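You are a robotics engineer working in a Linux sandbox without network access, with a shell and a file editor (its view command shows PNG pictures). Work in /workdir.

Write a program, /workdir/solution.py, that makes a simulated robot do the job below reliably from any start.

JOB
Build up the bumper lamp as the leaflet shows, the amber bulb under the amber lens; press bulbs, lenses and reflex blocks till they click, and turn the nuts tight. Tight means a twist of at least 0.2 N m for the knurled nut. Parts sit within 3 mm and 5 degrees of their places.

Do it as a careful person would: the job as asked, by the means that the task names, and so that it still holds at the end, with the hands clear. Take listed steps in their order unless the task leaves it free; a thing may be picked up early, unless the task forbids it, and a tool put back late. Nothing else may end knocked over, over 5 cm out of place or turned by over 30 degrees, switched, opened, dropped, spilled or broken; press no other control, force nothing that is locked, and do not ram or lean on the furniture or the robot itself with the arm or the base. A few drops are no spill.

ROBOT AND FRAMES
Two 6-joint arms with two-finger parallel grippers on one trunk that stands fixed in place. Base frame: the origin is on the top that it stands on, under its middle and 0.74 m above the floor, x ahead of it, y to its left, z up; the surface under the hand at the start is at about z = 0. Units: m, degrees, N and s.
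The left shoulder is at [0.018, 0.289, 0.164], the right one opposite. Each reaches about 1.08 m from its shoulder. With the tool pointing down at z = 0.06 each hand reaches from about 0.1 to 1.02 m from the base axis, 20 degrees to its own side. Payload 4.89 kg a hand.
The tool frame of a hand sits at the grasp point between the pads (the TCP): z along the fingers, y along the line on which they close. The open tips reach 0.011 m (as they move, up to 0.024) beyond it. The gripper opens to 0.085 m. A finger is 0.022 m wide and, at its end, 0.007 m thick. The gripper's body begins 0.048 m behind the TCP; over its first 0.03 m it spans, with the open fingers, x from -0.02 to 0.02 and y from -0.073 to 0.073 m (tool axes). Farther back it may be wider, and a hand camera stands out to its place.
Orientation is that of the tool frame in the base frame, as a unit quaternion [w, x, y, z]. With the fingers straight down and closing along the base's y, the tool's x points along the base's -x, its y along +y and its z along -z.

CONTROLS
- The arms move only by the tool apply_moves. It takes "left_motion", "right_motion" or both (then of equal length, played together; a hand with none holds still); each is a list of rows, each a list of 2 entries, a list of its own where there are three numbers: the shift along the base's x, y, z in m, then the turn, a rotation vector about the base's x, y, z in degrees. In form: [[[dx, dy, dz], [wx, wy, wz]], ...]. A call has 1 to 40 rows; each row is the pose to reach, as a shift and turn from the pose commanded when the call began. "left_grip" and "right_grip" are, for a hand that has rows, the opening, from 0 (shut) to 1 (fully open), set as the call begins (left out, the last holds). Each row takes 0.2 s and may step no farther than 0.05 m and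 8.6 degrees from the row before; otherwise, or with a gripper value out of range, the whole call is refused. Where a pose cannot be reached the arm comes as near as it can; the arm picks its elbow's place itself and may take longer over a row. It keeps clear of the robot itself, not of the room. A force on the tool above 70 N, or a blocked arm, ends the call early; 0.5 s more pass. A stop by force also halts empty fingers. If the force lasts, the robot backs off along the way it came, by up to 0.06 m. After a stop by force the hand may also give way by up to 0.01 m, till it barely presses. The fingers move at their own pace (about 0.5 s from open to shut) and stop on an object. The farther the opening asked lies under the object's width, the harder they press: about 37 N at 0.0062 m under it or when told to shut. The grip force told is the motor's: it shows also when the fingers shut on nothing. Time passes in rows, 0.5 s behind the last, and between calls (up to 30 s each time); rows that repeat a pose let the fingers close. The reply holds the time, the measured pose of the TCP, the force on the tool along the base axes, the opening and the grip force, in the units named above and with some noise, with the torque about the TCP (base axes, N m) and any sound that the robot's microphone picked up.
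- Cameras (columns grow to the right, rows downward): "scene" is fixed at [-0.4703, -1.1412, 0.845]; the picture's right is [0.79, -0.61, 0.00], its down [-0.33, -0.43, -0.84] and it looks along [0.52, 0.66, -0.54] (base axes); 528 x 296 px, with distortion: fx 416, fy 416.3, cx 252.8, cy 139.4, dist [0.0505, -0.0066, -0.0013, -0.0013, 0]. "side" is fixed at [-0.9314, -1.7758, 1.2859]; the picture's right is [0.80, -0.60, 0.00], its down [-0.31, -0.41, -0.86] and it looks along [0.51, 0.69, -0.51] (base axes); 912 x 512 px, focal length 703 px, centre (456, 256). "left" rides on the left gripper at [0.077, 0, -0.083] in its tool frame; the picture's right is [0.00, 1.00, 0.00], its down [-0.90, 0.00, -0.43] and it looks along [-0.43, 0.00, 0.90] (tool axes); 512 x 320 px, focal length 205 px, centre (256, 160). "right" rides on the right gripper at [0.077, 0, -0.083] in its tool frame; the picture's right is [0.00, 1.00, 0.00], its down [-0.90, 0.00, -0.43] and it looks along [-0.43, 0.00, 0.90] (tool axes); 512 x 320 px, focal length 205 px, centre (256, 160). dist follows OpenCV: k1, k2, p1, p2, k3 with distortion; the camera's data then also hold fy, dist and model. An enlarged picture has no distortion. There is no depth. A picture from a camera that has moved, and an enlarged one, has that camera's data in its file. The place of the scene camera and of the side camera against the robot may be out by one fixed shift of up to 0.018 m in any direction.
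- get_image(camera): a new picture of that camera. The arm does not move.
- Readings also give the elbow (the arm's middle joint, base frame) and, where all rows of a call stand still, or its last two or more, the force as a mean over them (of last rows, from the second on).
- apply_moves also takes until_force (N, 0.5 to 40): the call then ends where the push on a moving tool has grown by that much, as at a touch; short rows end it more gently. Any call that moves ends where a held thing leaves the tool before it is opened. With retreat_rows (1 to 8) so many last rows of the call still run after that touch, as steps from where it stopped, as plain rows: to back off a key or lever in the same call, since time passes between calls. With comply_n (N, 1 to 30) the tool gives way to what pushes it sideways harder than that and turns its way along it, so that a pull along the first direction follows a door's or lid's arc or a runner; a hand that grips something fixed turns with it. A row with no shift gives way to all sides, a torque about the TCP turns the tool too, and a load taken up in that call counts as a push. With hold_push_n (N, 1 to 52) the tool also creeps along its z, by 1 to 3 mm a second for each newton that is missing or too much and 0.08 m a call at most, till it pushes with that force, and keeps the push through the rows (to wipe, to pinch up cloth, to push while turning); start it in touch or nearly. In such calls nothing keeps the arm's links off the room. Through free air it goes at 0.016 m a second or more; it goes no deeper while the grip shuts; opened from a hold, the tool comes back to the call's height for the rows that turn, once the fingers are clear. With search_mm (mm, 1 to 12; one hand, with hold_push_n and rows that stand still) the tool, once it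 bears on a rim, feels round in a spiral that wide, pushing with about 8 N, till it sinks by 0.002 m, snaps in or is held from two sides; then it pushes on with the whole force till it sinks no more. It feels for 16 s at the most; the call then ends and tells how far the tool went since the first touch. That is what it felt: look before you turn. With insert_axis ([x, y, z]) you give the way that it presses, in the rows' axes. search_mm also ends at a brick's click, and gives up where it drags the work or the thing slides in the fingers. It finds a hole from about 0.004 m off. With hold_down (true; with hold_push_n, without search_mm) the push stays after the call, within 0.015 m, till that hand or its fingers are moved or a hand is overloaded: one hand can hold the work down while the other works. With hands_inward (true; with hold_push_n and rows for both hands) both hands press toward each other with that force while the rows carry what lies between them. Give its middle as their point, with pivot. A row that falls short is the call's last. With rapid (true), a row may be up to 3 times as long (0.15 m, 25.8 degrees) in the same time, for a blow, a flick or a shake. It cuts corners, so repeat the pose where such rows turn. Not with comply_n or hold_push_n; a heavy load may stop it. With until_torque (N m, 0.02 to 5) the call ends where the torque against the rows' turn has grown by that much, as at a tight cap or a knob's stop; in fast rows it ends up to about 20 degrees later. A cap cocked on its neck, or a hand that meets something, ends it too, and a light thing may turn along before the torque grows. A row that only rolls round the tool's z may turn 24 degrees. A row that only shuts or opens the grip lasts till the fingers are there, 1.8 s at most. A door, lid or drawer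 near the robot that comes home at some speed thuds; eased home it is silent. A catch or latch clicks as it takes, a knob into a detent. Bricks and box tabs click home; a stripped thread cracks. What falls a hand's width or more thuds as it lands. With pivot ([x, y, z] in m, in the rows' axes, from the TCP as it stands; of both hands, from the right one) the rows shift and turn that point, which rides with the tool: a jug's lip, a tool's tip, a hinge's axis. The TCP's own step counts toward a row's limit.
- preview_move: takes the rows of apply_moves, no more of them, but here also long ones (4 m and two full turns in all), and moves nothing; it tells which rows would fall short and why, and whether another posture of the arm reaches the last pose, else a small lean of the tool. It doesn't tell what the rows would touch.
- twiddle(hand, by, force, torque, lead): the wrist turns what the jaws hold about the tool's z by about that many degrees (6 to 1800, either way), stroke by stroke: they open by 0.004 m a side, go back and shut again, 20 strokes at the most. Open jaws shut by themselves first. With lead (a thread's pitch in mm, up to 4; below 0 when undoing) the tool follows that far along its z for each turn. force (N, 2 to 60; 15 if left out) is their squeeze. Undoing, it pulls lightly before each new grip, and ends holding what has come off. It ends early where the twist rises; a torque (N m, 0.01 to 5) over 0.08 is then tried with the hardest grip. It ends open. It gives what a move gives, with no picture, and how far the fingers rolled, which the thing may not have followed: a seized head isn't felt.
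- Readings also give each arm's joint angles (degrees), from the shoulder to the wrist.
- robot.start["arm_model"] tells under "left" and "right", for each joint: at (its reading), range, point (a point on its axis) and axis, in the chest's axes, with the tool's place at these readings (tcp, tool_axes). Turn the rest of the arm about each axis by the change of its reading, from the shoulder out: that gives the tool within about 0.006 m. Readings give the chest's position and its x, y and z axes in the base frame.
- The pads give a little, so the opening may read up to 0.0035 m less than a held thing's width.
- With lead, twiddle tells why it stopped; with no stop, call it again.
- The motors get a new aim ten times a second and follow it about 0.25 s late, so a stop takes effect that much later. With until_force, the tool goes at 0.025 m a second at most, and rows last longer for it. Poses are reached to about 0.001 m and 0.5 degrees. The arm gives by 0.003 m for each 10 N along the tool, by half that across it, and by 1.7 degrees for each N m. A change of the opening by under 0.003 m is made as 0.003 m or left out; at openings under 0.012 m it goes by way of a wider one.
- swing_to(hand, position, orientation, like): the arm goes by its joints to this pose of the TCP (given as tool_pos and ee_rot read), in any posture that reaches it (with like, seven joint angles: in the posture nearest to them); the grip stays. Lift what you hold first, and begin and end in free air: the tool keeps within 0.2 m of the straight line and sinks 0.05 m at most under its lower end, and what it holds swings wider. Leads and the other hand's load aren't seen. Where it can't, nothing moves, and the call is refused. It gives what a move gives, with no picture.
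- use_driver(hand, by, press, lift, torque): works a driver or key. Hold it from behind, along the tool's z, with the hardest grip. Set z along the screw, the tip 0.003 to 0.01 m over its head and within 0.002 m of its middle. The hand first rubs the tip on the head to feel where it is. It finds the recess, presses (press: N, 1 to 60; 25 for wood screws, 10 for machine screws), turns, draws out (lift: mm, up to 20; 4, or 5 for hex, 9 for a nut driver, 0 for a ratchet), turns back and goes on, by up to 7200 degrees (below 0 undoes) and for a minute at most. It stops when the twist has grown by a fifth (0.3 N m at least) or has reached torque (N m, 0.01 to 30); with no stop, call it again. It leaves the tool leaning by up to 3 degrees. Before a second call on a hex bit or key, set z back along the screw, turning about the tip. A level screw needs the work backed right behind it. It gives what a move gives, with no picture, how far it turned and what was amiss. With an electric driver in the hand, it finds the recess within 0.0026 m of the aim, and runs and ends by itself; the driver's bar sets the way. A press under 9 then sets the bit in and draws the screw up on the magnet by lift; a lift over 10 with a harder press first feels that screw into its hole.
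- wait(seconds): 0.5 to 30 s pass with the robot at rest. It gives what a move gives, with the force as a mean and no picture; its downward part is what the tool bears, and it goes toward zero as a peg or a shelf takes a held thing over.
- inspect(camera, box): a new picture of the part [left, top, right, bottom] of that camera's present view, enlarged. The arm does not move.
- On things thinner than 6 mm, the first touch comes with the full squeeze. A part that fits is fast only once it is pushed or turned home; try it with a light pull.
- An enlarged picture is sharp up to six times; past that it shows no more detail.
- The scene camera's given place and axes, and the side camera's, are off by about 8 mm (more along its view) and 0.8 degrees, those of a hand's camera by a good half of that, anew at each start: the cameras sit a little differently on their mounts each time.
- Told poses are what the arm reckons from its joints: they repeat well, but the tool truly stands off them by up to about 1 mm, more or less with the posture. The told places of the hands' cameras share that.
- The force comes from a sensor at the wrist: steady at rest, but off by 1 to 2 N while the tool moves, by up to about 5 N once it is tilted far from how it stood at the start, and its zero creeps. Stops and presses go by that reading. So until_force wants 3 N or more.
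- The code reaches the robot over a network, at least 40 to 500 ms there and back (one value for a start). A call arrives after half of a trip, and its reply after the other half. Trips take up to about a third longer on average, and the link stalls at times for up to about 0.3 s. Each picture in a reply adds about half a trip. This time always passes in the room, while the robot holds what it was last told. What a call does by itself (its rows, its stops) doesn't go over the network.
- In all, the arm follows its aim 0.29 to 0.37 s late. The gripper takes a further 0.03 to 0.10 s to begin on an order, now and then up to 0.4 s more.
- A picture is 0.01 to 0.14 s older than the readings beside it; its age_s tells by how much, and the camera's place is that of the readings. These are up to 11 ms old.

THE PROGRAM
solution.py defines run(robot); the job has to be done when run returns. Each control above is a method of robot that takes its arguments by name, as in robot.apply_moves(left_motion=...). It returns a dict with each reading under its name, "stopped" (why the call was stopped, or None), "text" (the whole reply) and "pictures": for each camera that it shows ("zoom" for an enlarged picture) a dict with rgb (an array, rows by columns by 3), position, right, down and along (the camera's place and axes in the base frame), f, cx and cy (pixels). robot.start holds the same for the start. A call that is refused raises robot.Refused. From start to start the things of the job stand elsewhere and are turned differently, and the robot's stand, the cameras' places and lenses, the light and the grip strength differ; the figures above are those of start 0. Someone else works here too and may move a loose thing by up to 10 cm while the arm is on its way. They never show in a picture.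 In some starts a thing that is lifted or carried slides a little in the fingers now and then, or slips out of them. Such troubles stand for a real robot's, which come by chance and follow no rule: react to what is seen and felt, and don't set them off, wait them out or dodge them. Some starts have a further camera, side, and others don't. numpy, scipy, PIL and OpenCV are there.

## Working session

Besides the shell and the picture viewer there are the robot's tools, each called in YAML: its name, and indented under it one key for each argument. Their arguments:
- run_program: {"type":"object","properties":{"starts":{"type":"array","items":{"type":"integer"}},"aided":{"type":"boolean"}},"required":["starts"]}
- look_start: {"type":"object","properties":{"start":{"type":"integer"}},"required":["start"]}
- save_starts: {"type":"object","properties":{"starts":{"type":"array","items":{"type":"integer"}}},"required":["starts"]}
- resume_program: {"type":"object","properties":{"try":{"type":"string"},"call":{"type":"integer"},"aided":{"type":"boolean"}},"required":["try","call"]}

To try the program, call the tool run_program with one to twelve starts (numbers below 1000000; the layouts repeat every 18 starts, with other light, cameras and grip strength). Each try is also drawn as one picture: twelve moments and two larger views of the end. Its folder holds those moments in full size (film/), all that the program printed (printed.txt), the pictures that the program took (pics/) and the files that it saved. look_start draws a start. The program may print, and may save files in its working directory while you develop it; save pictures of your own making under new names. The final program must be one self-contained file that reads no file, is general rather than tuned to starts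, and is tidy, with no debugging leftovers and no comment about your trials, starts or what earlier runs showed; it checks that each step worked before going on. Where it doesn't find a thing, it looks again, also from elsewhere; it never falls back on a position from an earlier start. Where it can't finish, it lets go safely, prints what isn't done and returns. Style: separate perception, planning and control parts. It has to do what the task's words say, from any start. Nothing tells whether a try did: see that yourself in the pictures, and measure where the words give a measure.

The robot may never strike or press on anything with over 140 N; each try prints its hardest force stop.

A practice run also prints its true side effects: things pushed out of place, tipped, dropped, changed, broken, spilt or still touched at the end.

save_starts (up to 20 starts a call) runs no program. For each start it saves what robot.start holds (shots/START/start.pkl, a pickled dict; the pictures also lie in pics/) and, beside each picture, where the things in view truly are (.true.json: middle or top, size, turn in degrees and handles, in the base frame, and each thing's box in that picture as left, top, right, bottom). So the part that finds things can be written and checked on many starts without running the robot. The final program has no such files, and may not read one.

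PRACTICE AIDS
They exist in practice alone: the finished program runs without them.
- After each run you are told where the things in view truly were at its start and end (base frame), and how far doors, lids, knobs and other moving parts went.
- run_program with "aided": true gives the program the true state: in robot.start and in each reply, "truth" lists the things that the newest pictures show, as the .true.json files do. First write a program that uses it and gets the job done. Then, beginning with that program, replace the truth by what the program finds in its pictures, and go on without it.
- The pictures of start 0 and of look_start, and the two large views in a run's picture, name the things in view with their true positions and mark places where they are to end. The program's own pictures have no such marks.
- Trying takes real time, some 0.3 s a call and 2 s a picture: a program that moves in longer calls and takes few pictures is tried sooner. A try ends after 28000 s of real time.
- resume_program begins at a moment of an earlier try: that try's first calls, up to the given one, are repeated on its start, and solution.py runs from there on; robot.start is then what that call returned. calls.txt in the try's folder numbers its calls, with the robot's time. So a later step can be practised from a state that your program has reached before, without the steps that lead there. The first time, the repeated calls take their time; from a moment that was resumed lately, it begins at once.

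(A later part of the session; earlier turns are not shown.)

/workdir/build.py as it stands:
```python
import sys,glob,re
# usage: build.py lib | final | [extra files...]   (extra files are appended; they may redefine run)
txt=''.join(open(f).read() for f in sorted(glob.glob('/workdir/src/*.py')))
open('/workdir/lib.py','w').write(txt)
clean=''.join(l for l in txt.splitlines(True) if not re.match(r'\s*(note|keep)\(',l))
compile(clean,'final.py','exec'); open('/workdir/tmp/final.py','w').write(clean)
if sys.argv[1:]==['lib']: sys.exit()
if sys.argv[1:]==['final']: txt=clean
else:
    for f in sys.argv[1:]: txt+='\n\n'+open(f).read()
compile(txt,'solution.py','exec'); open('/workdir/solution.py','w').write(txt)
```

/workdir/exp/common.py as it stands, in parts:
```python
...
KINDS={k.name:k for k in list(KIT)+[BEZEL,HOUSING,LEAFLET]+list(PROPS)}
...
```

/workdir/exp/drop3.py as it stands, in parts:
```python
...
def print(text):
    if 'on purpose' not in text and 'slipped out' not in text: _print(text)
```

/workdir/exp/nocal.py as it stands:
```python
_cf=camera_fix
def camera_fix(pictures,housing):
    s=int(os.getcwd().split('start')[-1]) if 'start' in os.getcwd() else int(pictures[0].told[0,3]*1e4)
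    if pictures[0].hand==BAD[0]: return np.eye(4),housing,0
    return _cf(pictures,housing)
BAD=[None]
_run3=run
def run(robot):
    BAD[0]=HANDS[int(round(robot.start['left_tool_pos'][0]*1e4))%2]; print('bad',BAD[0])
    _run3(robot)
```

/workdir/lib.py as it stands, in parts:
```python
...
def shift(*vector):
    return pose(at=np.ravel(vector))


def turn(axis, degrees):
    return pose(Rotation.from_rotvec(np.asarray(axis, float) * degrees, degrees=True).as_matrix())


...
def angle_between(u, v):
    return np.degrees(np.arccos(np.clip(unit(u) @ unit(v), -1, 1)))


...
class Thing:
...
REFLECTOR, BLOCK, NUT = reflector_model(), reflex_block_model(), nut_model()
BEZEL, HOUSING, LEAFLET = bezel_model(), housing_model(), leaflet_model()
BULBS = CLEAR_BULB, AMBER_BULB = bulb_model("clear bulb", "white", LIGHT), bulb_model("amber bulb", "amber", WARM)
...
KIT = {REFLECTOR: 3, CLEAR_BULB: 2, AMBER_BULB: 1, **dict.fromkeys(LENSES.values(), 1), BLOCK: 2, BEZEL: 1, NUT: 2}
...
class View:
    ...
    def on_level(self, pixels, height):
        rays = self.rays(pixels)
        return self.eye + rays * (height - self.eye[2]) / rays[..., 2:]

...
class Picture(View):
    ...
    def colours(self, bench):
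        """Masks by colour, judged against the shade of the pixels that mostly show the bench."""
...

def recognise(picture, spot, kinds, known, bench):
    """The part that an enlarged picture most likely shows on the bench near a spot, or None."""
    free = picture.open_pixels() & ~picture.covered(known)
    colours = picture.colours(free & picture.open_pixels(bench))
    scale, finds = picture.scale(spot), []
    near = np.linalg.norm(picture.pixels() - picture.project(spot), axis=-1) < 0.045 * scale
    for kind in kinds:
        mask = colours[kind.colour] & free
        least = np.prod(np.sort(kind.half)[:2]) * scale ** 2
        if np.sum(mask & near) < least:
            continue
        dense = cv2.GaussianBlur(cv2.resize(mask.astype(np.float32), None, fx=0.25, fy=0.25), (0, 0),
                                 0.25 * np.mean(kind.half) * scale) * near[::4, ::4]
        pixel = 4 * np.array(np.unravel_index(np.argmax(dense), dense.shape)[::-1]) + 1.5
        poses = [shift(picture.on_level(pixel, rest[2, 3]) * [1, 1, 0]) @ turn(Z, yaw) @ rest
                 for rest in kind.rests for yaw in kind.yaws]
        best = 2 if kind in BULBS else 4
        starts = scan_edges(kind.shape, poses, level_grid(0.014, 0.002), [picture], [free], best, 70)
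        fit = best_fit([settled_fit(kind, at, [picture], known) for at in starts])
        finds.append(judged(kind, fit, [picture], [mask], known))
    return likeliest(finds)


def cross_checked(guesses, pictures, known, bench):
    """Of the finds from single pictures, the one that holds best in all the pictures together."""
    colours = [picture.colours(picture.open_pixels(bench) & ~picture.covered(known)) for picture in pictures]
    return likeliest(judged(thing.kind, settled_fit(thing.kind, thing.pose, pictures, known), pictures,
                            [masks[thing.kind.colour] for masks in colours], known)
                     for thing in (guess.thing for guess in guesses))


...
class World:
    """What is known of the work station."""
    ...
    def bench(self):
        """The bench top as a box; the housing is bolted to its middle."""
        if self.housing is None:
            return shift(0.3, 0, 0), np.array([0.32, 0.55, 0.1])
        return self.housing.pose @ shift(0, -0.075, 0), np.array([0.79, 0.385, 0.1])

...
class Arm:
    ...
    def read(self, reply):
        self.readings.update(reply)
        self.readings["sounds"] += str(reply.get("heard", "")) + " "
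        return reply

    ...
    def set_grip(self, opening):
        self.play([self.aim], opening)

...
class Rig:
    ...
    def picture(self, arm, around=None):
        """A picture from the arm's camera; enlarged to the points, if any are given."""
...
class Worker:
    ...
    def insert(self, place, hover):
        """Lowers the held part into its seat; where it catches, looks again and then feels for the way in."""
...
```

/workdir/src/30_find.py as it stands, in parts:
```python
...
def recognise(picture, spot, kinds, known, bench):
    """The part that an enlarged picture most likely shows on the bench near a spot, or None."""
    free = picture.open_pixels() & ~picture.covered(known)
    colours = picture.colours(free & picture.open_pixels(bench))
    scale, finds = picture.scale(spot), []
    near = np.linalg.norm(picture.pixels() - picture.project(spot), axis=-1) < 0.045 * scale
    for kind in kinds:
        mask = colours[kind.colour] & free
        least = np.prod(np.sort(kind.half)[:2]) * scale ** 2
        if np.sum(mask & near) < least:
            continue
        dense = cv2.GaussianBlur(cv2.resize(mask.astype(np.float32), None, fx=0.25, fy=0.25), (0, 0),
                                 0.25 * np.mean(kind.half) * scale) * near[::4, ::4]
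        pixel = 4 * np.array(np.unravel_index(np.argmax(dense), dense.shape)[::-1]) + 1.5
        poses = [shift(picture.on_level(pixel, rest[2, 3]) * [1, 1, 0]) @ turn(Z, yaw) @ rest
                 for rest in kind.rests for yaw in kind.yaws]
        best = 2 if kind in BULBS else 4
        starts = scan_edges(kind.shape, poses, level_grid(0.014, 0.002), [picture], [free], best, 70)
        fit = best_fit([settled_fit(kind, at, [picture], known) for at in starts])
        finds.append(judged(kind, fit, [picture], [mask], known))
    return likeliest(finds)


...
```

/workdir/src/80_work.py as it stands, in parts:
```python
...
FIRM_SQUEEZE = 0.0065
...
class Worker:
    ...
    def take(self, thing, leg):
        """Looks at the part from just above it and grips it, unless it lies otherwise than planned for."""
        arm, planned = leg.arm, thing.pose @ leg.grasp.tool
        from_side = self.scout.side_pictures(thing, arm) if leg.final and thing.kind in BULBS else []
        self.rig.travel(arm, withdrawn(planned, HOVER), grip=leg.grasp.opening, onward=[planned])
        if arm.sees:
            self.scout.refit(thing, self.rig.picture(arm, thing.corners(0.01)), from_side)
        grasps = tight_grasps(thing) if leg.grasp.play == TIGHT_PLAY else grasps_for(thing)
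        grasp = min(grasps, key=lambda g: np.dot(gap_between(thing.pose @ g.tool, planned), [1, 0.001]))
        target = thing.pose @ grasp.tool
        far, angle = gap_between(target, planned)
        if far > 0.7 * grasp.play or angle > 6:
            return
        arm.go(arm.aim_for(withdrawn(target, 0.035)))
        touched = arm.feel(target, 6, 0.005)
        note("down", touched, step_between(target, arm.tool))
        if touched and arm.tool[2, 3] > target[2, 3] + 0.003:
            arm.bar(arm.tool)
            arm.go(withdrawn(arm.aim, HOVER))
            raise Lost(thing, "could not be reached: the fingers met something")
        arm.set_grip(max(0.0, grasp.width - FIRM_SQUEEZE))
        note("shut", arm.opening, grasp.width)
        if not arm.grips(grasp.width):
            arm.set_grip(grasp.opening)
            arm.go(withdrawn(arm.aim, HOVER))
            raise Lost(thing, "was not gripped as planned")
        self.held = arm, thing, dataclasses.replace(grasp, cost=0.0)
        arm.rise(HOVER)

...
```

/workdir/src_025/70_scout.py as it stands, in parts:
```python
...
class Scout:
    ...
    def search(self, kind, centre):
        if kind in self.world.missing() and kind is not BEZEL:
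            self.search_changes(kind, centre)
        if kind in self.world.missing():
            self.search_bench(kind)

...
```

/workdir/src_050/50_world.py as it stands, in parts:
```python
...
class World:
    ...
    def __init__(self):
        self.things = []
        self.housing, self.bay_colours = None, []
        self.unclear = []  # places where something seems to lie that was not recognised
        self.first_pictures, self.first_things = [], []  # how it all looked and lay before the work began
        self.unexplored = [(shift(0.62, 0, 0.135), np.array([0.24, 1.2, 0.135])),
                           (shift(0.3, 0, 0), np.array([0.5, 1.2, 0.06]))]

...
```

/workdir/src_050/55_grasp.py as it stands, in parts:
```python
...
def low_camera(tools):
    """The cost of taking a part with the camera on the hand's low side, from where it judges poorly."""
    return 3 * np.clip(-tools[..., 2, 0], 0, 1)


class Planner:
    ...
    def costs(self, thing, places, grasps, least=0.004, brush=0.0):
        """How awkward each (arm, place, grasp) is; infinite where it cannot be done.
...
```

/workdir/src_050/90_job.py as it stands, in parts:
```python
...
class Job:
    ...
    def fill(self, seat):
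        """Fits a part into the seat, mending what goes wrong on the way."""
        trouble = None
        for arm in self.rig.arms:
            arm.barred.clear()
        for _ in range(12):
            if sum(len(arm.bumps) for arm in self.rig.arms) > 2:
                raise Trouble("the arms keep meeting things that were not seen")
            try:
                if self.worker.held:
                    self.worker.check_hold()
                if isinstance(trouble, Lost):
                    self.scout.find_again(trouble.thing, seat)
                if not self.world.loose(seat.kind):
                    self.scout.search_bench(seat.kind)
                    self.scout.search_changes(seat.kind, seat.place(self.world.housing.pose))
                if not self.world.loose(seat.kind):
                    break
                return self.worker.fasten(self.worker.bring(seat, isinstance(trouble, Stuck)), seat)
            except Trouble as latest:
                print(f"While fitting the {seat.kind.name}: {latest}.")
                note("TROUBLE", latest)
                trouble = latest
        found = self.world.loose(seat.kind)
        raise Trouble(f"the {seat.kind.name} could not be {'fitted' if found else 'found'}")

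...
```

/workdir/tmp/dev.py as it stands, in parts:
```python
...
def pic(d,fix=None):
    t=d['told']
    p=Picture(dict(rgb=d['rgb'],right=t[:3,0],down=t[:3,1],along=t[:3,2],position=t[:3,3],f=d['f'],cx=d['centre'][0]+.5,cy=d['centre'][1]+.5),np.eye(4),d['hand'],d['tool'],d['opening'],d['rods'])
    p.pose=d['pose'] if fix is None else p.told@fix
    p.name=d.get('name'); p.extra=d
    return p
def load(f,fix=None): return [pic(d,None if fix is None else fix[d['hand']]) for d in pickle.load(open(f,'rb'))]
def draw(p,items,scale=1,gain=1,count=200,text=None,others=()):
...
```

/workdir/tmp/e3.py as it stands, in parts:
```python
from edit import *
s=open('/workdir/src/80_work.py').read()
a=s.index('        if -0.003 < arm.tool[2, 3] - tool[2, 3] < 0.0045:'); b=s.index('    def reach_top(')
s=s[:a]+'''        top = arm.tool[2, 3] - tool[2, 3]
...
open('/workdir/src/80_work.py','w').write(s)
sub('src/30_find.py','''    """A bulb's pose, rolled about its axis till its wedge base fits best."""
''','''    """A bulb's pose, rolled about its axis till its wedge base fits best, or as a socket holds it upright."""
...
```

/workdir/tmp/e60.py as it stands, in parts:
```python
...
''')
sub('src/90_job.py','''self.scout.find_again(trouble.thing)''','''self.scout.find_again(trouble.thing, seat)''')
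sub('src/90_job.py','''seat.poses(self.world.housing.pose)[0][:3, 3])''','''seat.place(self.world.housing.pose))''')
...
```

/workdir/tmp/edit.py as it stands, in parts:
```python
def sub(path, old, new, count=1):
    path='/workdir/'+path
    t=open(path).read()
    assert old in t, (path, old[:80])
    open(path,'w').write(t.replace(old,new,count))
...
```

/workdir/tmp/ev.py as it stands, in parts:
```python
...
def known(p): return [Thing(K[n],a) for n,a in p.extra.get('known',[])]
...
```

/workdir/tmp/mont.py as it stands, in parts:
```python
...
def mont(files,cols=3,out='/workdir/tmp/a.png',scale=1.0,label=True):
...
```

```bash
cd /workdir; grep -n "ADD\|=====" runs/055_start735/log.txt | head -16 | cut -c1-150; awk '/=====/{p=1} p' runs/055_start735/log.txt | head -48 | cut -c1-170; echo; grep "ADD\|spot" runs/055_start738/log.txt | cut -c1-130 | tail -22
```

```text
24: 192 #101 ADD amber lens [463.9 -633.3 21.8 67.3 72.2 72.2] [-0.0002806 1 0.001365] None
27: 197 #102 ADD reflex block [386.0 -542.9 13.1 0.1 -0.1 77.9] [0.00253 -0.0003543 1] None
30: 202 #104 ADD red lens [198.9 -531.7 21.6 85.0 36.5 35.9] [-0.003657 1 -0.007605] None
33: 204 #105 ADD nut [297.1 -662.4 7.5 0.0 0.0 1.7] [-7.226e-05 0.0006232 1] None
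38: 218 #109 ADD white lens [253.3 -762.5 21.8 85.1 35.6 35.6] [0.001391 1 -0.004215] None
41: 223 #110 ADD reflex block [99.6 -704.8 12.8 -0.2 0.1 110.5] [-0.002748 -0.000866 1] None
44: 226 #111 ADD nut [92.6 -639.1 7.6 0.0 0.0 -0.6] [-0.0002798 0.0003702 1] None
47: 233 #113 ADD reflector [152.3 -230.8 10.4 -0.1 -0.1 66.0] [0.0005028 -0.001607 1] None
50: 239 #114 ADD reflector [103.1 -62.5 10.2 0.1 -0.0 49.1] [0.001142 0.0004712 1] None
53: 245 #116 ADD reflector [175.2 84.0 10.3 -0.0 -0.2 33.3] [0.00261 -0.001423 1] None
56: 250 #117 ADD clear bulb [223.9 228.6 10.1 5.5 91.0 -28.9] [-0.966 -0.2584 0.00129] None
59: 256 #119 ADD amber bulb [380.6 0.8 10.2 -39.3 81.4 16.7] [-0.9652 -0.2613 0.00103] None
62: 261 #120 ADD clear bulb [372.7 230.5 10.0 39.3 87.1 -59.4] [-0.97 -0.243 0.001963] None
64: 261 #120 ===== reflector -64
73: 351 #133 ADD reflector [104.7 -60.8 10.4 -0.1 -0.1 48.9] [0.001228 -0.00192 1] None
81: 441 #145 ADD reflector [105.1 -61.0 10.4 -0.1 -0.1 48.5] [0.0009435 -0.001973 1] None
 261 #120 ===== reflector -64
 318 #120 leg reflector (right True 15.57 0.003 [0.0 0.0 26.9 127.3 -127.3 0.0] [249.7 -315.4 34.3 0.1 0.1 89.9])
 337 #124 refit reflector 0.7659 1 [0.0 0.2 0.5 0.1 0.2 -0.1]
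 340 #126 down False [0.1 -0.3 0.2 -0.0 -0.2 0.0]
 341 #127 shut 0.0493 0.0516
 341 #128 TROUBLE the right hand lost what it held
 343 #130 TROUBLE the reflector slipped out of the fingers
 351 #133 spot [0.1 -0.064 0.012] (reflector 0.7195 1 [104.7 -60.8 10.4 -0.1 -0.1 48.9])
 351 #133 cross 1 (reflector 0.7195 1 [104.7 -60.8 10.4 -0.1 -0.1 48.9])
 351 #133 ADD reflector [104.7 -60.8 10.4 -0.1 -0.1 48.9] [0.001228 -0.00192 1] None
 414 #133 leg reflector (right True 16.02 0.003 [0.0 0.0 26.9 127.3 -127.3 0.0] [249.7 -315.4 34.3 0.1 0.1 89.9])
 432 #137 refit reflector 0.7744 1 [0.0 0.3 0.4 0.2 0.3 -0.1]
 434 #139 down False [0.2 0.3 0.3 0.2 -0.0 -0.2]
 435 #140 shut 0.0504 0.0516
 436 #142 TROUBLE the reflector was not gripped as planned
 441 #145 spot [0.1 -0.068 0.012] (reflector 0.7051 1 [105.1 -61.0 10.4 -0.1 -0.1 48.5])
 441 #145 cross 1 (reflector 0.7051 1 [105.1 -61.0 10.4 -0.1 -0.1 48.5])
 441 #145 ADD reflector [105.1 -61.0 10.4 -0.1 -0.1 48.5] [0.0009435 -0.001973 1] None
 480 #145 leg reflector (right True 15.76 0.003 [0.0 0.0 26.9 127.3 -127.3 0.0] [249.7 -315.4 34.3 0.1 0.1 89.9])
 499 #149 refit reflector 0.7559 1 [-0.4 0.4 0.4 0.2 0.3 -0.0]
 501 #151 down False [-0.0 -0.1 -0.3 0.0 0.3 0.1]
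 503 #152 shut 0.05 0.0516
 503 #153 TROUBLE the right hand lost what it held
 505 #155 TROUBLE the reflector slipped out of the fingers
 509 #158 spot [0.1 -0.064 0.012] (reflector 0.7211 1 [104.9 -60.4 10.4 -0.1 -0.1 48.5])
 509 #158 cross 1 (reflector 0.7211 1 [104.9 -60.4 10.4 -0.1 -0.1 48.5])
 509 #158 ADD reflector [104.9 -60.4 10.4 -0.1 -0.1 48.5] [0.001469 -0.002005 1] None
 543 #158 leg reflector (right True 16.15 0.003 [0.0 0.0 26.9 127.3 -127.3 0.0] [249.7 -315.4 34.3 0.1 0.1 89.9])
 563 #162 refit reflector 0.7628 1 [-0.2 0.1 0.4 0.1 0.3 -0.1]
 565 #164 down False [0.6 -0.1 -0.5 0.3 0.1 -0.2]
 566 #165 shut 0.0432 0.0516
 568 #167 TROUBLE the reflector was not gripped as planned
 574 #170 spot [0.096 -0.068 0.012] (reflector 0.7399 1 [104.6 -60.2 10.3 -0.1 -0.1 48.3])
 574 #170 cross 1 (reflector 0.7399 1 [104.6 -60.2 10.3 -0.1 -0.1 48.3])
 574 #170 ADD reflector [104.6 -60.2 10.3 -0.1 -0.1 48.3] [0.001547 -0.001984 1] None
 611 #170 leg reflector (right True 16.43 0.003 [0.0 0.0 26.9 127.3 -127.3 0.0] [249.7 -315.4 34.3 0.1 0.1 89.9])
 631 #174 refit reflector 0.7759 1 [-0.1 0.3 0.4 0.1 0.3 -0.1]
 633 #176 down False [-0.4 -0.1 -0.3 -0.0 0.2 0.1]
 635 #177 shut 0.0493 0.0516
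 636 #178 TROUBLE the right hand lost what it held
 637 #180 TROUBLE the reflector slipped out of the fingers
 642 #183 spot [0.104 -0.064 0.012] (reflector 0.7513 1 [105.6 -59.2 10.3 -0.1 -0.1 48.2])
 642 #183 cross 1 (reflector 0.7513 1 [105.6 -59.2 10.3 -0.1 -0.1 48.2])
 642 #183 ADD reflector [105.6 -59.2 10.3 -0.1 -0.1 48.2] [0.001571 -0.002416 1] None
 683 #183 leg reflector (right True 16.57 0.003 [0.0 0.0 26.9 127.3 -127.3 0.0] [249.7 -315.4 34.3 0.1 0.1 89.9])
 703 #187 refit reflector 0.7606 1 [-0.3 0.4 0.4 0.2 0.3 -0.1]
 706 #189 down False [0.1 0.1 -0.8 0.1 0.1 0.2]
 707 #190 shut 0.0461 0.0516

 252 #117 spot [0.072 0.096 0.012] (reflector 0.7051 1 [81.2 102.4 10.3 0.1 -0.0 38.1])
 252 #117 ADD reflector [81.2 102.4 10.3 0.1 -0.0 38.1] [0.0006656 0.00142 1] None
 259 #118 spot [0.12 0.02 0.012] (amber bulb 0.8233 1 [123.9 22.5 10.2 -121.5 -21.1 123.1])
 259 #118 ADD amber bulb [123.9 22.5 10.2 -121.5 -21.1 123.1] [-0.9706 -0.2408 5.96e-05] None
 267 #120 spot [0.412 0.116 0.012] (reflector 0.7499 1 [414.1 119.8 10.4 -0.1 -0.1 52.5])
 267 #120 ADD reflector [414.1 119.8 10.4 -0.1 -0.1 52.5] [0.0007311 -0.002869 1] None
 275 #121 spot [0.396 0.288 0.012] (clear bulb 0.985 1 [397.2 293.9 10.0 77.2 71.8 -92.6])
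 275 #121 ADD clear bulb [397.2 293.9 10.0 77.2 71.8 -92.6] [-0.9692 -0.2464 0.0008306] None
 284 #123 spot [0.412 -0.236 0.012] (reflector 0.3847 0.75 [410.8 -235.8 10.2 -179.9 -6.7 0.0])
 292 #125 spot [0.4108 -0.2358 0.01025] (reflector 0.3528 0.75 [420.9 -228.0 25.8 125.1 3.7 -125.9])
 304 #128 spot [0.4113 -0.2357 0.01009] (reflector 0.1637 0.9583 [431.0 -242.7 17.5 -69.9 -68.4 68.4])
 974 #404 spot [0.264 -0.668 0.012] (amber lens 0.3859 0.6458 [242.2 -711.5 21.6 28.6 111.0 111.0])
 977 #406 spot [0.416 -0.236 0.012] None
1001 #422 spot [0.264 -0.668 0.012] (amber lens 0.3669 0.6458 [242.3 -712.6 21.6 28.7 111.0 110.9])
1005 #424 spot [0.416 -0.236 0.012] None
1006 #425 spot [0.392 -0.028 0.012] None
1015 #433 spot [0.452 -0.372 0.012] None
1018 #435 spot [0.452 -0.372 0.012] None
1020 #437 spot [0.452 -0.372 0.012] None
1082 #440 spot [0.2511 -0.08617 0.05075] None
1085 #442 spot [0.2511 -0.08617 0.05075] None
1090 #445 spot [0.2511 -0.08617 0.05075] None
```

```bash
cd /workdir; cat src/55_grasp.py
```

```text
# ======================================================================================
# Planning: grasps, and setting a part down on the way to take it anew
# ======================================================================================

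FINGER_PLAY, TIGHT_PLAY, HOVER, SAG = 0.006, 0.003, 0.05, 0.012
LAST_GAP = 0.008  # so far above the bench a part may be let go where the hand can get no lower
SLANTS = [quarter + slant for quarter in (0, 90, 180, 270) for slant in (0, 20, 35, 40, 45, 50, 55, 70)]


@dataclass(eq=False)
class Grasp:
    """The tool's pose in the part's frame, the width between the pads, and how poor the hold is."""
    tool: np.ndarray
    width: float
    cost: float = 0.0
    play: float = FINGER_PLAY

    @property
    def opening(self):
        return min(FULL_OPENING, self.width + 2 * self.play)

    def can_seat(self, kind):
        """Whether the hand stands over the part well enough to put it in, or to turn it."""
        return kind in BULBS or angle_between(self.tool[:3, 2], -Z) < (6 if kind is NUT else 16)


@dataclass(eq=False)
class Seat:
    """A place in the housing, x along it in millimetres, and the kind of part that goes there."""
    kind: Kind
    x: float

    def place(self, housing):
        return self.poses(housing)[0][:3, 3]

    def poses(self, housing):
        """The part's poses when it is home; they differ by the part's symmetry."""
        home = housing @ shift(self.x * MM, 0, FITTINGS[self.kind].height * MM)
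        return [home @ turn(Z, yaw) for yaw in range(0, 360, 30 if self.kind is NUT else 180)]

    def goals(self, housing):
        """Where the hand may let go of the part, each pose with its cost."""
        return [(raised(home, short * MM), 0.3 * k) for home in self.poses(housing)
                for k, short in enumerate(FITTINGS[self.kind].let_go)]


@dataclass
class Leg:
    """One carry: an arm takes the part by a grasp to a place, which is its seat or a spot on the bench."""
    arm: "Arm"
    grasp: Grasp
    place: np.ndarray
    final: bool
    cost: float


def withdrawn(tools, distance):
    """Tool poses moved off a part: as nearly upwards as the pads' faces allow."""
    closing, out = tools[..., :3, 1], np.array(tools)
    out[..., :3, 3] += distance * unit(Z - closing * closing[..., 2:])
    return out


def both_ways(tips, approach, closing, width, cost=0.0):
    """The two grasps that bring the fingertips' middle to a point."""
    return [Grasp(pose(np.c_[np.cross(y, approach), y, approach], tips - fingertip(width) * approach), width, cost)
            for y in (closing, -closing)]


def bulb_grasps(thing):
    """By the glass, with the pads upright as the bulb lies and the fingers leaning towards its dome."""
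    up, grasps = upper_side(thing.pose), []
    for slant in (-55, -45, -35, -20, 0, 20, 35, 40, 45, 50, 55, 60, 70, 90):
        sin, cos = np.sin(np.radians(slant)), np.cos(np.radians(slant))
        tips = np.clip(PAD_HALF_WIDTH * abs(sin) - 0.0082, -0.006, 0.001) * up
        grasps += both_ways(tips + (0.0075 - 0.003 * sin) * Z, -sin * Z - cos * up, np.cross(Z, up), 0.02)
        grasps += both_ways(tips, sin * np.cross(Z, up) - cos * up, Z, 0.042, 5)
    return grasps


def nut_grasps(thing):
    flat, grasps = abs(thing.pose[2, 2]) > 0.96, []
    for across in ring(1, 0, 12) if flat else [upper_side(thing.pose)]:
        for slant in (0, 20, 40, 45, 50, 60, 90) + (() if flat else (30, 125, 140, 150)):
            sin, cos = np.sin(np.radians(slant)), np.cos(np.radians(slant))
            tips = (PAD_HALF_WIDTH * sin - 0.004) * cos * Z
            grasps += both_ways(tips, sin * -across - cos * Z, np.cross(Z, across), 0.0255, slant / 40)
    return grasps


def bezel_grasps():
    """Across the frame or else by one rail; so far from the middle that the camera sees the window's end."""
    across = [both_ways(np.array([x, 0, -0.003]), -Z, Y, 0.058, (x / 0.04) ** 2) for x in (0.035, 0.06, 0.09)]
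    rails = [both_ways(np.array([0.035, y, -0.003]), -Z, Y, 0.0065, 3) for y in (-0.0257, 0.0257)]
    outward = [grasp for pair in across + rails for grasp in pair if grasp.tool[0, 0] > 0]
    return outward + [Grasp(turn(Z, 180) @ grasp.tool, grasp.width, grasp.cost) for grasp in outward]


def grasps_for(thing):
    kind = thing.kind
    if kind in BULBS:
        return bulb_grasps(thing)
    if kind is NUT:
        return nut_grasps(thing)
    if kind is BEZEL:
        return bezel_grasps()
    grasps = []
    for closing, width in zip(np.eye(3), 2 * kind.half):
        for slant in SLANTS:
            approach = turn(closing, slant)[:3, :3] @ np.roll(closing, 1)
            grasps += both_ways(np.zeros(3), approach, closing, width, 0.3 * bool(slant % 90))
    if kind is REFLECTOR:
        grasps += both_ways(-0.0015 * Z, -Z, Y, 0.035, -0.3)
    if kind is BLOCK:
        grasps += [grasp for x in (-0.005, 0.005) for grasp in both_ways(x * X + 0.001 * Z, -Z, Y, 0.0432)]
    return grasps


def tight_grasps(thing):
    """Shallower and off-centre grasps with little play, for a part that lies close to other things."""
    size = np.median(thing.kind.half)
    offsets = [(0, 0), (0, 0.35)] + [(side, back) for side in (-0.45, 0.45) for back in (0, 0.35)]
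    return [Grasp(grasp.tool @ shift(side * size, 0, -back * size), grasp.width, grasp.cost + 3 + abs(side) + 2 * back,
                  TIGHT_PLAY)
            for grasp in grasps_for(thing) if (thing.pose @ grasp.tool)[2, 2] < -0.45 for side, back in offsets]


def load_balls(kind, grasp):
    """Balls in the tool frame that make up a held part, also for when it slides down between the pads."""
    radius, points = 0.003, []
    for at, half in kind.boxes:
        ticks = [np.linspace(radius - h, h - radius, int(2 * h / 0.02) + 2) for h in half]
        points.append(carry(inverse(grasp.tool) @ at, list(itertools.product(*ticks))))
    points = np.concatenate(points)
    return np.pad(np.r_[points, points + SAG * Z], ((0, 0), (0, 1)), constant_values=radius)


def as_set_down(thing, grasp):
    """The thing, turned so as to tell which side will be up on the bench: of an upright bulb, that of the hand."""
    upright_bulb = thing.kind in BULBS and thing.pose[2, 2] > 0.9
    return Thing(thing.kind, DOWN @ inverse(grasp.tool)) if upright_bulb else thing


def low_camera(tools):
    """The cost of taking a part with the camera on the hand's low side, from where it judges poorly."""
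    return 3 * np.clip(-tools[..., 2, 0], 0, 1)


class Planner:
    """Finds the cheapest chains of carries that bring a part to its seat."""

    EXTRA_CARRY, DEAR_CARRY = 8.0, 14.0

    def __init__(self, rig):
        self.rig, self.world = rig, rig.world

    def costs(self, thing, places, grasps, least=0.004, brush=0.0):
        """How awkward each (arm, place, grasp) is; infinite where it cannot be done.

        The arm keeps the least room to the robot. At a high cost, the hand may brush things by that much.
        """
        tools = np.array(places)[:, None] @ [grasp.tool for grasp in grasps]
        openings = np.array([grasp.opening for grasp in grasps])
        lean, tip = np.degrees(np.arccos(np.clip(-tools[..., 2, 2], -1, 1))), np.abs(tools[..., 2, 1])
        own = (lean / 45) ** 2 + 10 * tip ** 2 + [grasp.cost for grasp in grasps]
        costs = np.tile(np.where((lean < 62) & (tip < 0.75), own, np.inf), (2, 1, 1))
        for arm, table in zip(self.rig.arms, costs):
            space = self.rig.space(arm, [thing])
            for opening, height in itertools.product(np.unique(openings), (0.003, HOVER)):
                balls = hand_balls(opening)
                balls[balls[:, 3] > 0.005, 3] += 0.003
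                chosen = np.isfinite(table) & (openings == opening)
                things, robot = space.room(withdrawn(tools[chosen], height), balls)
                cramp = 20 * np.exp(-things / 0.002) + 30 * (things < 0) + 4 * np.exp(-robot / 0.005)
                table[chosen] += np.where((things > -brush * (height < HOVER)) & (robot > least), cramp, np.inf)
            table += 1.5 * np.linalg.norm(tools[..., :2, 3] - arm.chain.base[:2], axis=-1) ** 2
        return costs

    def blindness(self):
        """For each arm, the cost of working at the housing, which cannot be done without a camera."""
        return np.array([[0.0 if arm.sees else np.inf] for arm in self.rig.arms])

    def spots(self, thing, count):
        """Roomy places on the bench: towards the housing, between the arms, and beside the part."""
        grid = MAP_POINTS[::5, ::5].reshape(-1, 3) + 0.005 * Z
        grid = grid[box_distance(grid, self.world.bench()) < -0.06]
        boxes = self.world.boxes([thing]) + [(shift(spot), np.full(3, 0.035)) for spot in self.world.unclear]
        room = np.min([box_distance(grid, box) for box in boxes], axis=0)
        room -= np.hypot(*thing.kind.half[:2])
        feet = np.min([np.linalg.norm(grid[:, :2] - arm.chain.base[:2], axis=1) for arm in self.rig.arms], axis=0)
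        feet = np.minimum(feet, np.linalg.norm(grid[:, :2], axis=1) + 0.1)
        merit = np.where(room > 0.015, 8 * np.minimum(room, 0.07) + 3 * np.minimum(feet, 0.3), -np.inf)
        housing, between = self.world.housing.at, np.array([0.3, 0, 0])
        spots = []
        for anchor in ((thing.at + housing) / 2, between, thing.at, between, housing)[:count]:
            if np.isfinite(merit.max()):
                spots.append(grid[np.argmax(merit - 1.5 * np.linalg.norm(grid - anchor, axis=1))] * [1, 1, 0])
                merit[np.linalg.norm(grid - spots[-1], axis=1) < 0.1] = -np.inf
        return spots

    def stops(self, thing, grasp, count, any_face=False):
        """Poses in which the part can be left on the bench."""
        kind, rests = thing.kind, [laid_flat(thing.kind, as_set_down(thing, grasp).pose)]
        if kind not in BULBS and rests[0][2, 2] < 0.9:
            rests.append(shift(kind.half[2] * Z))
        if kind not in BULBS and (any_face or thing.pose[2, 2] < -0.5 or np.abs(thing.pose[2, :3]).max() < 0.9):
            rests += [rest @ turn(Z, flip) for rest in kind.rests[1:3] for flip in (0, 180)]
        return [shift(spot) @ turn(Z, yaw) @ rest
                for spot in self.spots(thing, count) for rest in rests for yaw in range(0, 360, 30)]

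    def leg_to_bench(self, arm, thing, grasp):
        """The easiest carry that gets a held part out of the hand."""
        stops = self.stops(thing, grasp, 5, any_face=True)
        lifted = [raised(stop, LAST_GAP / 2) for stop in stops]
        costs = self.costs(thing, lifted, [grasp])[self.rig.arms.index(arm), :, 0] if stops else [np.inf]
        if np.isinf(min(costs)):
            raise NoWay(f"there is no room for the {thing.kind.name}")
        return Leg(arm, grasp, stops[np.argmin(costs)], False, min(costs))

    def fits_there(self, arm, thing, place, grasp):
        return np.isfinite(self.costs(thing, [place], [grasp])[self.rig.arms.index(arm)]).all()

    def top_touches(self, thing):
        """(arm, tool pose) for the ways to put shut fingertips on a part in its seat, the best first."""
        top = thing.kind.half[2] * Z
        grasps = [grasp for closing in ring(1, 0, 8)[:4] for grasp in both_ways(top, -Z, closing, 0.0)]
        costs = self.costs(thing, [thing.pose], grasps)[:, 0]
        costs += self.blindness() + [[2.0 * (arm is not self.rig.working)] for arm in self.rig.arms]
        return [(self.rig.arms[a], thing.pose @ grasps[g].tool)
                for a, g in sorted(zip(*np.nonzero(np.isfinite(costs))), key=lambda index: costs[index])]

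    def best_leg(self, thing, seat, held=None, by_bench=False):
        """The first carry of the best way to the seat, or None. held is the arm and the grasp that hold the part."""
        if held:
            first = np.array([[0.0 if arm is held[0] else np.inf] for arm in self.rig.arms])
            return self._best_leg(thing, seat, [held[1]], first, by_bench)
        legs = []
        for grasps, brush in ((grasps_for(thing), 0.0), (tight_grasps(thing), 0.003)):
            if grasps and all(leg.cost > 3 * self.EXTRA_CARRY for leg in legs):
                first = self.costs(thing, [thing.pose], grasps, -0.025, brush)[:, 0]
                first += low_camera(thing.pose @ [grasp.tool for grasp in grasps])
                chosen = np.argsort(first.min(axis=0))[:min(200, np.isfinite(first).any(axis=0).sum())]
                starts = [grasps[g] for g in chosen]
                if starts and (leg := self._best_leg(thing, seat, starts, first[:, chosen], by_bench)):
                    legs.append(leg)
        return min(legs, key=lambda leg: leg.cost, default=None)

    def _best_leg(self, thing, seat, starts, first, by_bench):
        """first holds the cost for each arm of having the part in each of the starting grasps."""
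        places, extra = map(list, zip(*seat.goals(self.world.housing.pose)))
        seat_count = len(places)

        def seating(grasps):
            costs = self.costs(thing, places[:seat_count], grasps) + (self.blindness() + extra)[..., None]
            return costs + [0 if grasp.can_seat(thing.kind) else np.inf for grasp in grasps]

        totals = direct = first[:, None] + seating(starts) + (np.inf if by_bench else 0)
        for count, enough in ((2, self.DEAR_CARRY), (5, np.inf)):
            if totals.min() < enough or not (stops := self.stops(thing, starts[0], count)):
                break
            grasps = grasps_for(as_set_down(thing, starts[0]))
            there, final = self.costs(thing, stops, grasps), seating(grasps).min(axis=1, keepdims=True)
            taking = there + low_camera(np.array(stops)[:, None] @ [grasp.tool for grasp in grasps])
            detour = np.linalg.norm(np.array(stops)[:, :3, 3] - thing.at, axis=1) + self.EXTRA_CARRY
            onward = final
            for _ in range(3):
                rest = (taking + onward).min(axis=(0, 2)) + detour
                onward = np.minimum(final, (there + rest[:, None]).min(axis=1, keepdims=True))
            places = places[:seat_count] + stops
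            totals = np.concatenate([direct, first[:, None] + self.costs(thing, stops, starts) + rest[:, None]], axis=1)
        if np.isinf(totals.min()):
            return None
        a, p, g = np.unravel_index(np.argmin(totals), totals.shape)
        return Leg(self.rig.arms[a], starts[g], places[p], p < seat_count, totals.min())
```

```bash
cd /workdir; sed -n '/^def reflector_model/,/^def /p' src/10_shape.py; grep -n "def fingertip" -A6 src/15_hand.py; grep -B1 "hardest at 70" runs/055_start735/replies.txt | head -2 | sed -E 's/(left_[a-z_ ]+|right_ee_rot|right_joint angles|right_elbow|right joints[^:]*|chest position|right_ft_torque): (\[[^]]*\]|[-0-9.]+) \| //g' | cut -c1-600; cat > tmp/grasps.py <<'E'
import glob,re,numpy as np,collections,os,sys
C=collections.defaultdict(lambda:[0,0,[]])
for d in sorted(glob.glob('/workdir/runs/*_start*')):
    n=os.path.basename(d)
    if int(n[:3])<28 or not os.path.exists(d+'/log.txt'): continue
    L=open(d+'/log.txt').read().split('\n'); leg=None
    for i,l in enumerate(L):
        m=re.search(r'leg (\D+) \((\w+) (\w+) (\S+) (\S+) \[(.*?)\]',l)
        if m: leg=m
        m=re.search(r'#(\d+) shut (\S+) (\S+)',l)
        if m and leg:
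            nxt=L[i+1]; bad='TROUBLE' in nxt
            t=np.array(leg.group(6).split(),float)
            key=(leg.group(1).split()[-1],leg.group(5),m.group(3), int(round(np.linalg.norm(t[:3]))) if leg.group(5)=='0.003' else '')
            C[key][0]+=1; C[key][1]+=bad
            if bad: C[key][2].append(n.replace('_start','/'))
for k,v in sorted(C.items(),key=str): print(k,v[0],v[1],dict(collections.Counter(v[2]).most_common(4)))
E
python3 tmp/grasps.py
```

```text
def reflector_model():
    shape = Shape(10.25).outline(np.r_[block_of(25.8, 17.5, 0, 19.1), rectangle(24.7, 16.4, 20.5)], ANY)
    rings = [rectangle(25.8, 17.5, 0), rectangle(25.8, 17.5, 19.1), rectangle(24.7, 16.4, 20.5),
             rectangle(23.35, 14.9, 20.5), rectangle(11.5, 7.05, 7.4), rectangle(11.5, 7.05, 0)]
    for k in range(4):
        shape.solid(np.concatenate([points[[k - 1, k]] for points in rings]))
    shape.loop(rings[3], Z).lines(rings[3], rings[4], Z).loop(rings[4], Z)
    shape.loop(rings[0], -Z).loop(rings[5], -Z, DARK)
    kind = boxy_part("reflector", "grey", shape, (51.6, 35, 20.5))
    kind.rests.append(kind.rests[0] @ turn(X, 180))
    return kind


def bulb_shape(tone=None):
15:def fingertip(opening):
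16-    """How far the fingertips stand beyond the TCP; the fingers swing on links as they close."""
17-    return np.sqrt(0.0575 ** 2 - (opening / 2 - 0.0055) ** 2) - 0.033
18-
19-
20-def hand_balls(opening):
21-    """Balls (x, y, z, radius) in the tool frame that make up the gripper and its camera."""
#140 apply_moves {'right_motion': 1, 'right_grip': 0.5305882352941176}
   time_s: 364.5 | right_tool_pos: [0.105, -0.0604, 0.0385] | right_force: [-0.3, -0.1, 2.4] | right_mean force: [-0.52, -0.5, 3.89] | right_opening: 0.0504 | right_finger_force: 1.1 | chest axes: [[1.0, 0.0, 0.0], [0.0, 1.0, 0.0], [0.0, 0.0, 1.0]] | head pan, tilt: [-18.1, 64.2] | stops so far: 1, the hardest at 70 N | stopped in row 1 (right hand): the force on the tool passed its limit at 70 N (the readings are from after the stop); the commanded pose is now the measured one
('bezel', '0.006', '0.0065', '') 2 0 {}
('bezel', '0.006', '0.058', '') 100 3 {'034/415': 1, '037/601': 1, '038/611': 1}
('block', '0.003', '0.022', 29) 3 0 {}
('block', '0.003', '0.0432', 23) 1 0 {}
('block', '0.006', '0.022', '') 40 11 {'038/607': 10, '038/609': 1}
('block', '0.006', '0.026', '') 4 0 {}
('block', '0.006', '0.0432', '') 273 2 {'038/609': 1, '055/736': 1}
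('bulb', '0.003', '0.02', 32) 1 0 {}
('bulb', '0.006', '0.02', '') 388 3 {'034/411': 1, '038/613': 1, '051/725': 1}
('bulb', '0.006', '0.042', '') 8 0 {}
('lens', '0.006', '0.0432', '') 294 0 {}
('lens', '0.006', '0.0535', '') 58 0 {}
('lens', '0.006', '0.06', '') 348 1 {'037/603': 1}
('nut', '0.003', '0.0255', 25) 1 0 {}
('nut', '0.003', '0.0255', 29) 1 1 {'039/621': 1}
('nut', '0.003', '0.0255', 31) 2 1 {'037/600': 1}
('nut', '0.006', '0.0255', '') 253 6 {'038/609': 2, '033/405': 1, '034/416': 1, '047/711': 1}
('reflector', '0.003', '0.0516', 27) 8 8 {'055/735': 8}
('reflector', '0.006', '0.035', '') 341 5 {'033/403': 2, '033/400': 1, '038/612': 1, '040/631': 1}
('reflector', '0.006', '0.0516', '') 62 0 {}
```

```bash
cd /workdir; cat > tmp/e4.py <<'E'
from edit import *
sub('src/55_grasp.py','''    offsets = [(0, 0), (0, 0.35)] + [(side, back) for side in (-0.45, 0.45) for back in (0, 0.35)]
''','''    shallow = 0.17 if thing.kind is REFLECTOR else 0.35  # the pads have to get past a reflector's chamfer
    offsets = [(0, 0), (0, shallow)] + [(side, back) for side in (-0.45, 0.45) for back in (0, shallow)]
''')
sub('src/55_grasp.py','''                first = self.costs(thing, [thing.pose], grasps, -0.025, brush)[:, 0]
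                first += low_camera(thing.pose @ [grasp.tool for grasp in grasps])
''','''                tools = thing.pose @ [grasp.tool for grasp in grasps]
                first = self.costs(thing, [thing.pose], grasps, -0.025, brush)[:, 0]
                first += low_camera(tools) + times_tried(tools, self.world.grips_tried) ** 3
''')
sub('src/55_grasp.py','''class Planner:
''','''def times_tried(tools, tried):
    """For each tool pose, how many of the tried ones are much the same."""
    return sum((np.linalg.norm(tools[:, :3, 3] - old[:3, 3], axis=1) < 0.01)
               & np.all(np.abs(np.sum(tools[:, :3, :3] * old[:3, :3], axis=1)) > 0.97, axis=1) for old in tried)


class Planner:
''')
sub('src/50_world.py','''        self.first_pictures,''','''        self.grips_tried = []  # the tool poses at which the fingers have shut for the present seat
        self.first_pictures,''')
sub('src/80_work.py','''        arm.set_grip(max(0.0, grasp.width - FIRM_SQUEEZE))
''','''        self.world.grips_tried.append(target)
        arm.set_grip(max(0.0, grasp.width - FIRM_SQUEEZE))
''')
sub('src/90_job.py','''        trouble = None
        for arm''','''        trouble, self.world.grips_tried = None, []
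        for arm''')
E
cd tmp; python3 e4.py; cd ..; python3 build.py lib; python3 tmp/lint.py | grep -v "undefined .* top"; grep -n "spot \[0.2[56].* -0.6" -A3 runs/055_start738/log.txt | cut -c1-150 | head -30; cd tmp; python3 - <<'E'
from dev import *
K=[k for k in pickle.load(open('/workdir/runs/055_start738/kept.pkl','rb')) if k['name']=='spot' and np.linalg.norm(k['spot'][:2]-[.26,-.67])<.05]
for k in K: print(k['call'],k['pose'][:3,3],k['f'])
ims=[draw(pic(k),[],text=str(k['call'])) for k in K]
K=[k for k in pickle.load(open('/workdir/runs/055_start738/kept.pkl','rb')) if k['name']=='change'][:3]
mont(ims+[draw(pic(k),[]) for k in K],3)
E
```

```text
2675 lines
30: 204 #106 spot [0.264 -0.668 0.012] (amber lens 0.3845 0.6125 [244.3 -707.5 26.7 -0.1 0.0 150.8])
31- 204 #106 cross 1 (amber lens 0.3845 0.6125 [244.3 -707.5 26.7 -0.1 0.0 150.8])
32- 205 #106 fallen (amber lens 0.3845 0.6125 [244.3 -707.5 26.7 -0.1 0.0 150.8])
33- 206 #107 spot [0.264 -0.552 0.012] (nut 0.9707 1 [262.4 -556.3 7.6 -0.0 0.0 -1.0])
--
206: 974 #404 spot [0.264 -0.668 0.012] (amber lens 0.3859 0.6458 [242.2 -711.5 21.6 28.6 111.0 111.0])
207- 974 #404 cross 1 (amber lens 0.3859 0.6458 [242.2 -711.5 21.6 28.6 111.0 111.0])
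208- 974 #404 fallen (amber lens 0.3859 0.6458 [242.2 -711.5 21.6 28.6 111.0 111.0])
209- 974 #404 fallen None
--
211:1001 #422 spot [0.264 -0.668 0.012] (amber lens 0.3669 0.6458 [242.3 -712.6 21.6 28.7 111.0 110.9])
212-1001 #422 cross 1 (amber lens 0.3669 0.6458 [242.3 -712.6 21.6 28.7 111.0 110.9])
213-1001 #422 fallen (amber lens 0.3669 0.6458 [242.3 -712.6 21.6 28.7 111.0 110.9])
214-1001 #422 fallen None
106 [ 0.38 -0.35  0.3 ] 1237.2
404 [ 0.38 -0.35  0.3 ] 1217.2
422 [ 0.38 -0.35  0.3 ] 1237.2
```

View /workdir/tmp/a.png

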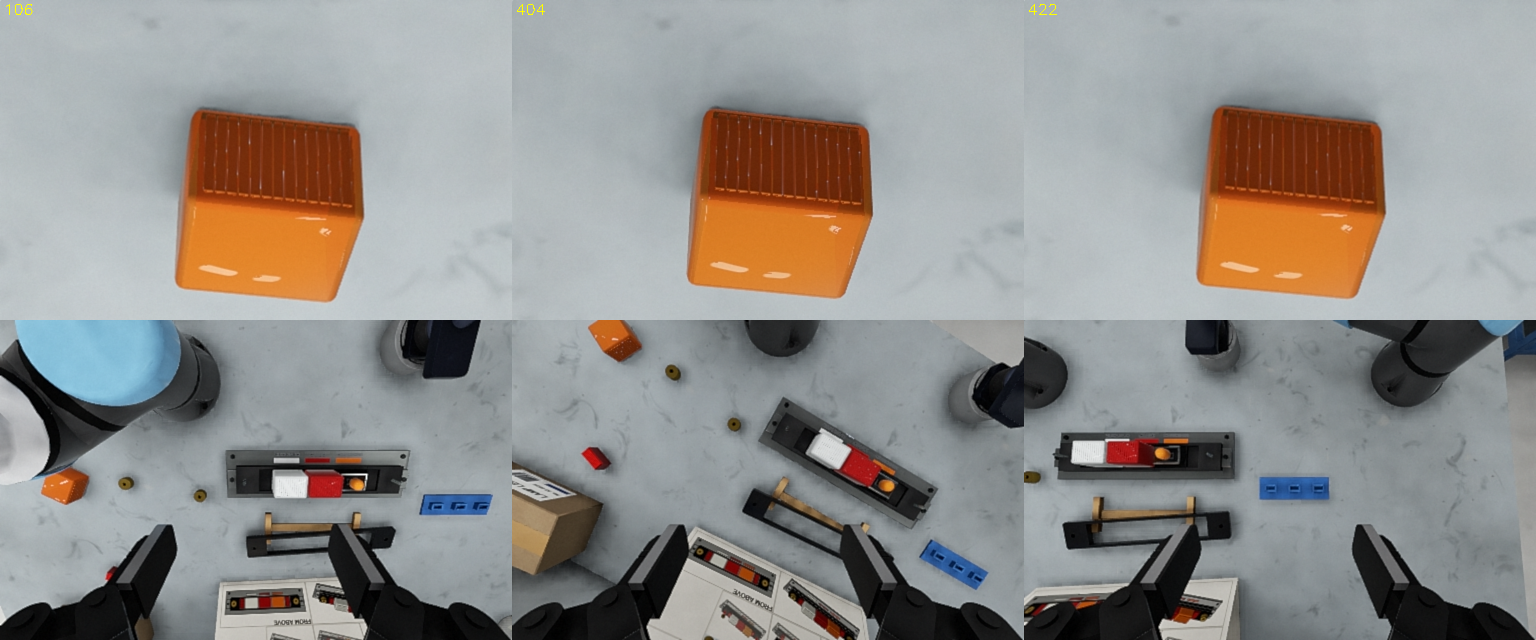

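```bash
cd /workdir; cp lib.py tmp/lib_old.py; cat > tmp/e5.py <<'E'
from edit import *
sub('src/30_find.py','''        poses = [shift(picture.on_level(pixel, rest[2, 3]) * [1, 1, 0]) @ turn(Z, yaw) @ rest
                 for rest in kind.rests for yaw in kind.yaws]
''','''        poses = [shift(picture.on_level(pixel, level * rest[2, 3]) * [1, 1, 0]) @ turn(Z, yaw) @ rest
                 for level in levels for rest in kind.rests for yaw in kind.yaws]
''')
sub('src/30_find.py','''    for kind in kinds:
        mask = colours[kind.colour] & free
''','''    levels = (1, 2) if angle_between(picture.eye - spot, Z) > 35 else (1,)  # only its top may show the colour
    for kind in kinds:
        mask = colours[kind.colour] & free
''')
E
cd tmp; python3 e5.py; cd ..; python3 build.py lib; cd tmp; cat > rec.py <<'E'
from surv import *
import importlib.util
spec=importlib.util.spec_from_file_location('old','/workdir/tmp/lib_old.py'); old=importlib.util.module_from_spec(spec); sys.modules['old']=old; spec.loader.exec_module(old)
ns=dict(lib.__dict__); s=open('/workdir/tmp/lib_old.py').read(); exec(s[s.index('def recognise('):s.index('def cross_checked')],ns); rec_old=ns['recognise']
runs=sorted(glob.glob('/workdir/runs/055_*')+glob.glob('/workdir/runs/051_*')+glob.glob('/workdir/runs/034_start222'))[::-1]
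for d in runs[int(sys.argv[1])::2]:
    K=[k for k in pickle.load(open(d+'/kept.pkl','rb')) if k['name']=='spot' and angle_between(k['pose'][:3,3]-k['spot'],Z)>35][:7]
    for k in K:
        p=pic(k); known=[Thing(lib.KINDS[n],a) for n,a in k['known']]; w=World(); w.housing=known[0]
        kinds=[x for x in KIT if x is not BEZEL]
        r=[f(p,k['spot'],kinds,known,w.bench()) for f in (rec_old,recognise)]
        t=[x and (x.thing.kind.name,round(x.likeness,2)) for x in r]
        same=(t[0] is None and t[1] is None) or (t[0] and t[1] and t[0][0]==t[1][0] and abs(t[0][1]-t[1][1])<.03)
        print('same' if same else 'DIFF',os.path.basename(d),k['call'],t,r[1] and (r[1].thing.at*1000).round(),flush=True)
E
(timeout 500 python3 rec.py 0 > s0.txt 2>e0.txt &  timeout 500 python3 rec.py 1 > s1.txt 2>e1.txt; wait); cat s0.txt s1.txt | grep -c same; grep -h DIFF s0.txt s1.txt; tail -n 3 e0.txt
```

```text
51
DIFF 055_start738 106 [('amber lens', np.float64(0.38)), ('amber lens', np.float64(0.47))] [ 264. -668.   27.]
DIFF 055_start738 404 [('amber lens', np.float64(0.39)), ('amber lens', np.float64(0.85))] [ 261. -672.   22.]
DIFF 055_start738 422 [('amber lens', np.float64(0.37)), ('amber lens', np.float64(0.46))] [ 264. -669.   27.]
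```

```bash
cd /workdir; python3 - <<'E'
import sys; sys.path.insert(0,'tmp')
from edit import *
sub('src/30_find.py','''        best = 2 if kind in BULBS else 4
''','''        best = (2 if kind in BULBS else 4) * len(levels) ** 2
''')
E
python3 build.py lib; cd tmp; (timeout 560 python3 rec.py 0 > s0.txt 2>e0.txt &  timeout 560 python3 rec.py 1 > s1.txt 2>e1.txt; wait); cat s0.txt s1.txt | grep -c same; grep -h DIFF s0.txt s1.txt; tail -n 3 e0.txt
```

```text
50
DIFF 055_start738 106 [('amber lens', np.float64(0.38)), ('amber lens', np.float64(0.83))] [ 261. -673.   22.]
DIFF 055_start738 404 [('amber lens', np.float64(0.39)), ('amber lens', np.float64(0.85))] [ 261. -672.   22.]
DIFF 055_start738 422 [('amber lens', np.float64(0.37)), ('amber lens', np.float64(0.46))] [ 264. -669.   27.]
DIFF 055_start738 425 [('reflector', np.float64(0.05)), ('reflector', np.float64(0.02))] [373. -55.  17.]
```

```bash
cd /workdir; python3 tmp/lint.py | grep -v "undefined .* top"; cp -r src src_056; python3 build.py exp/common.py exp/nocal.py
```

```text
2676 lines
```

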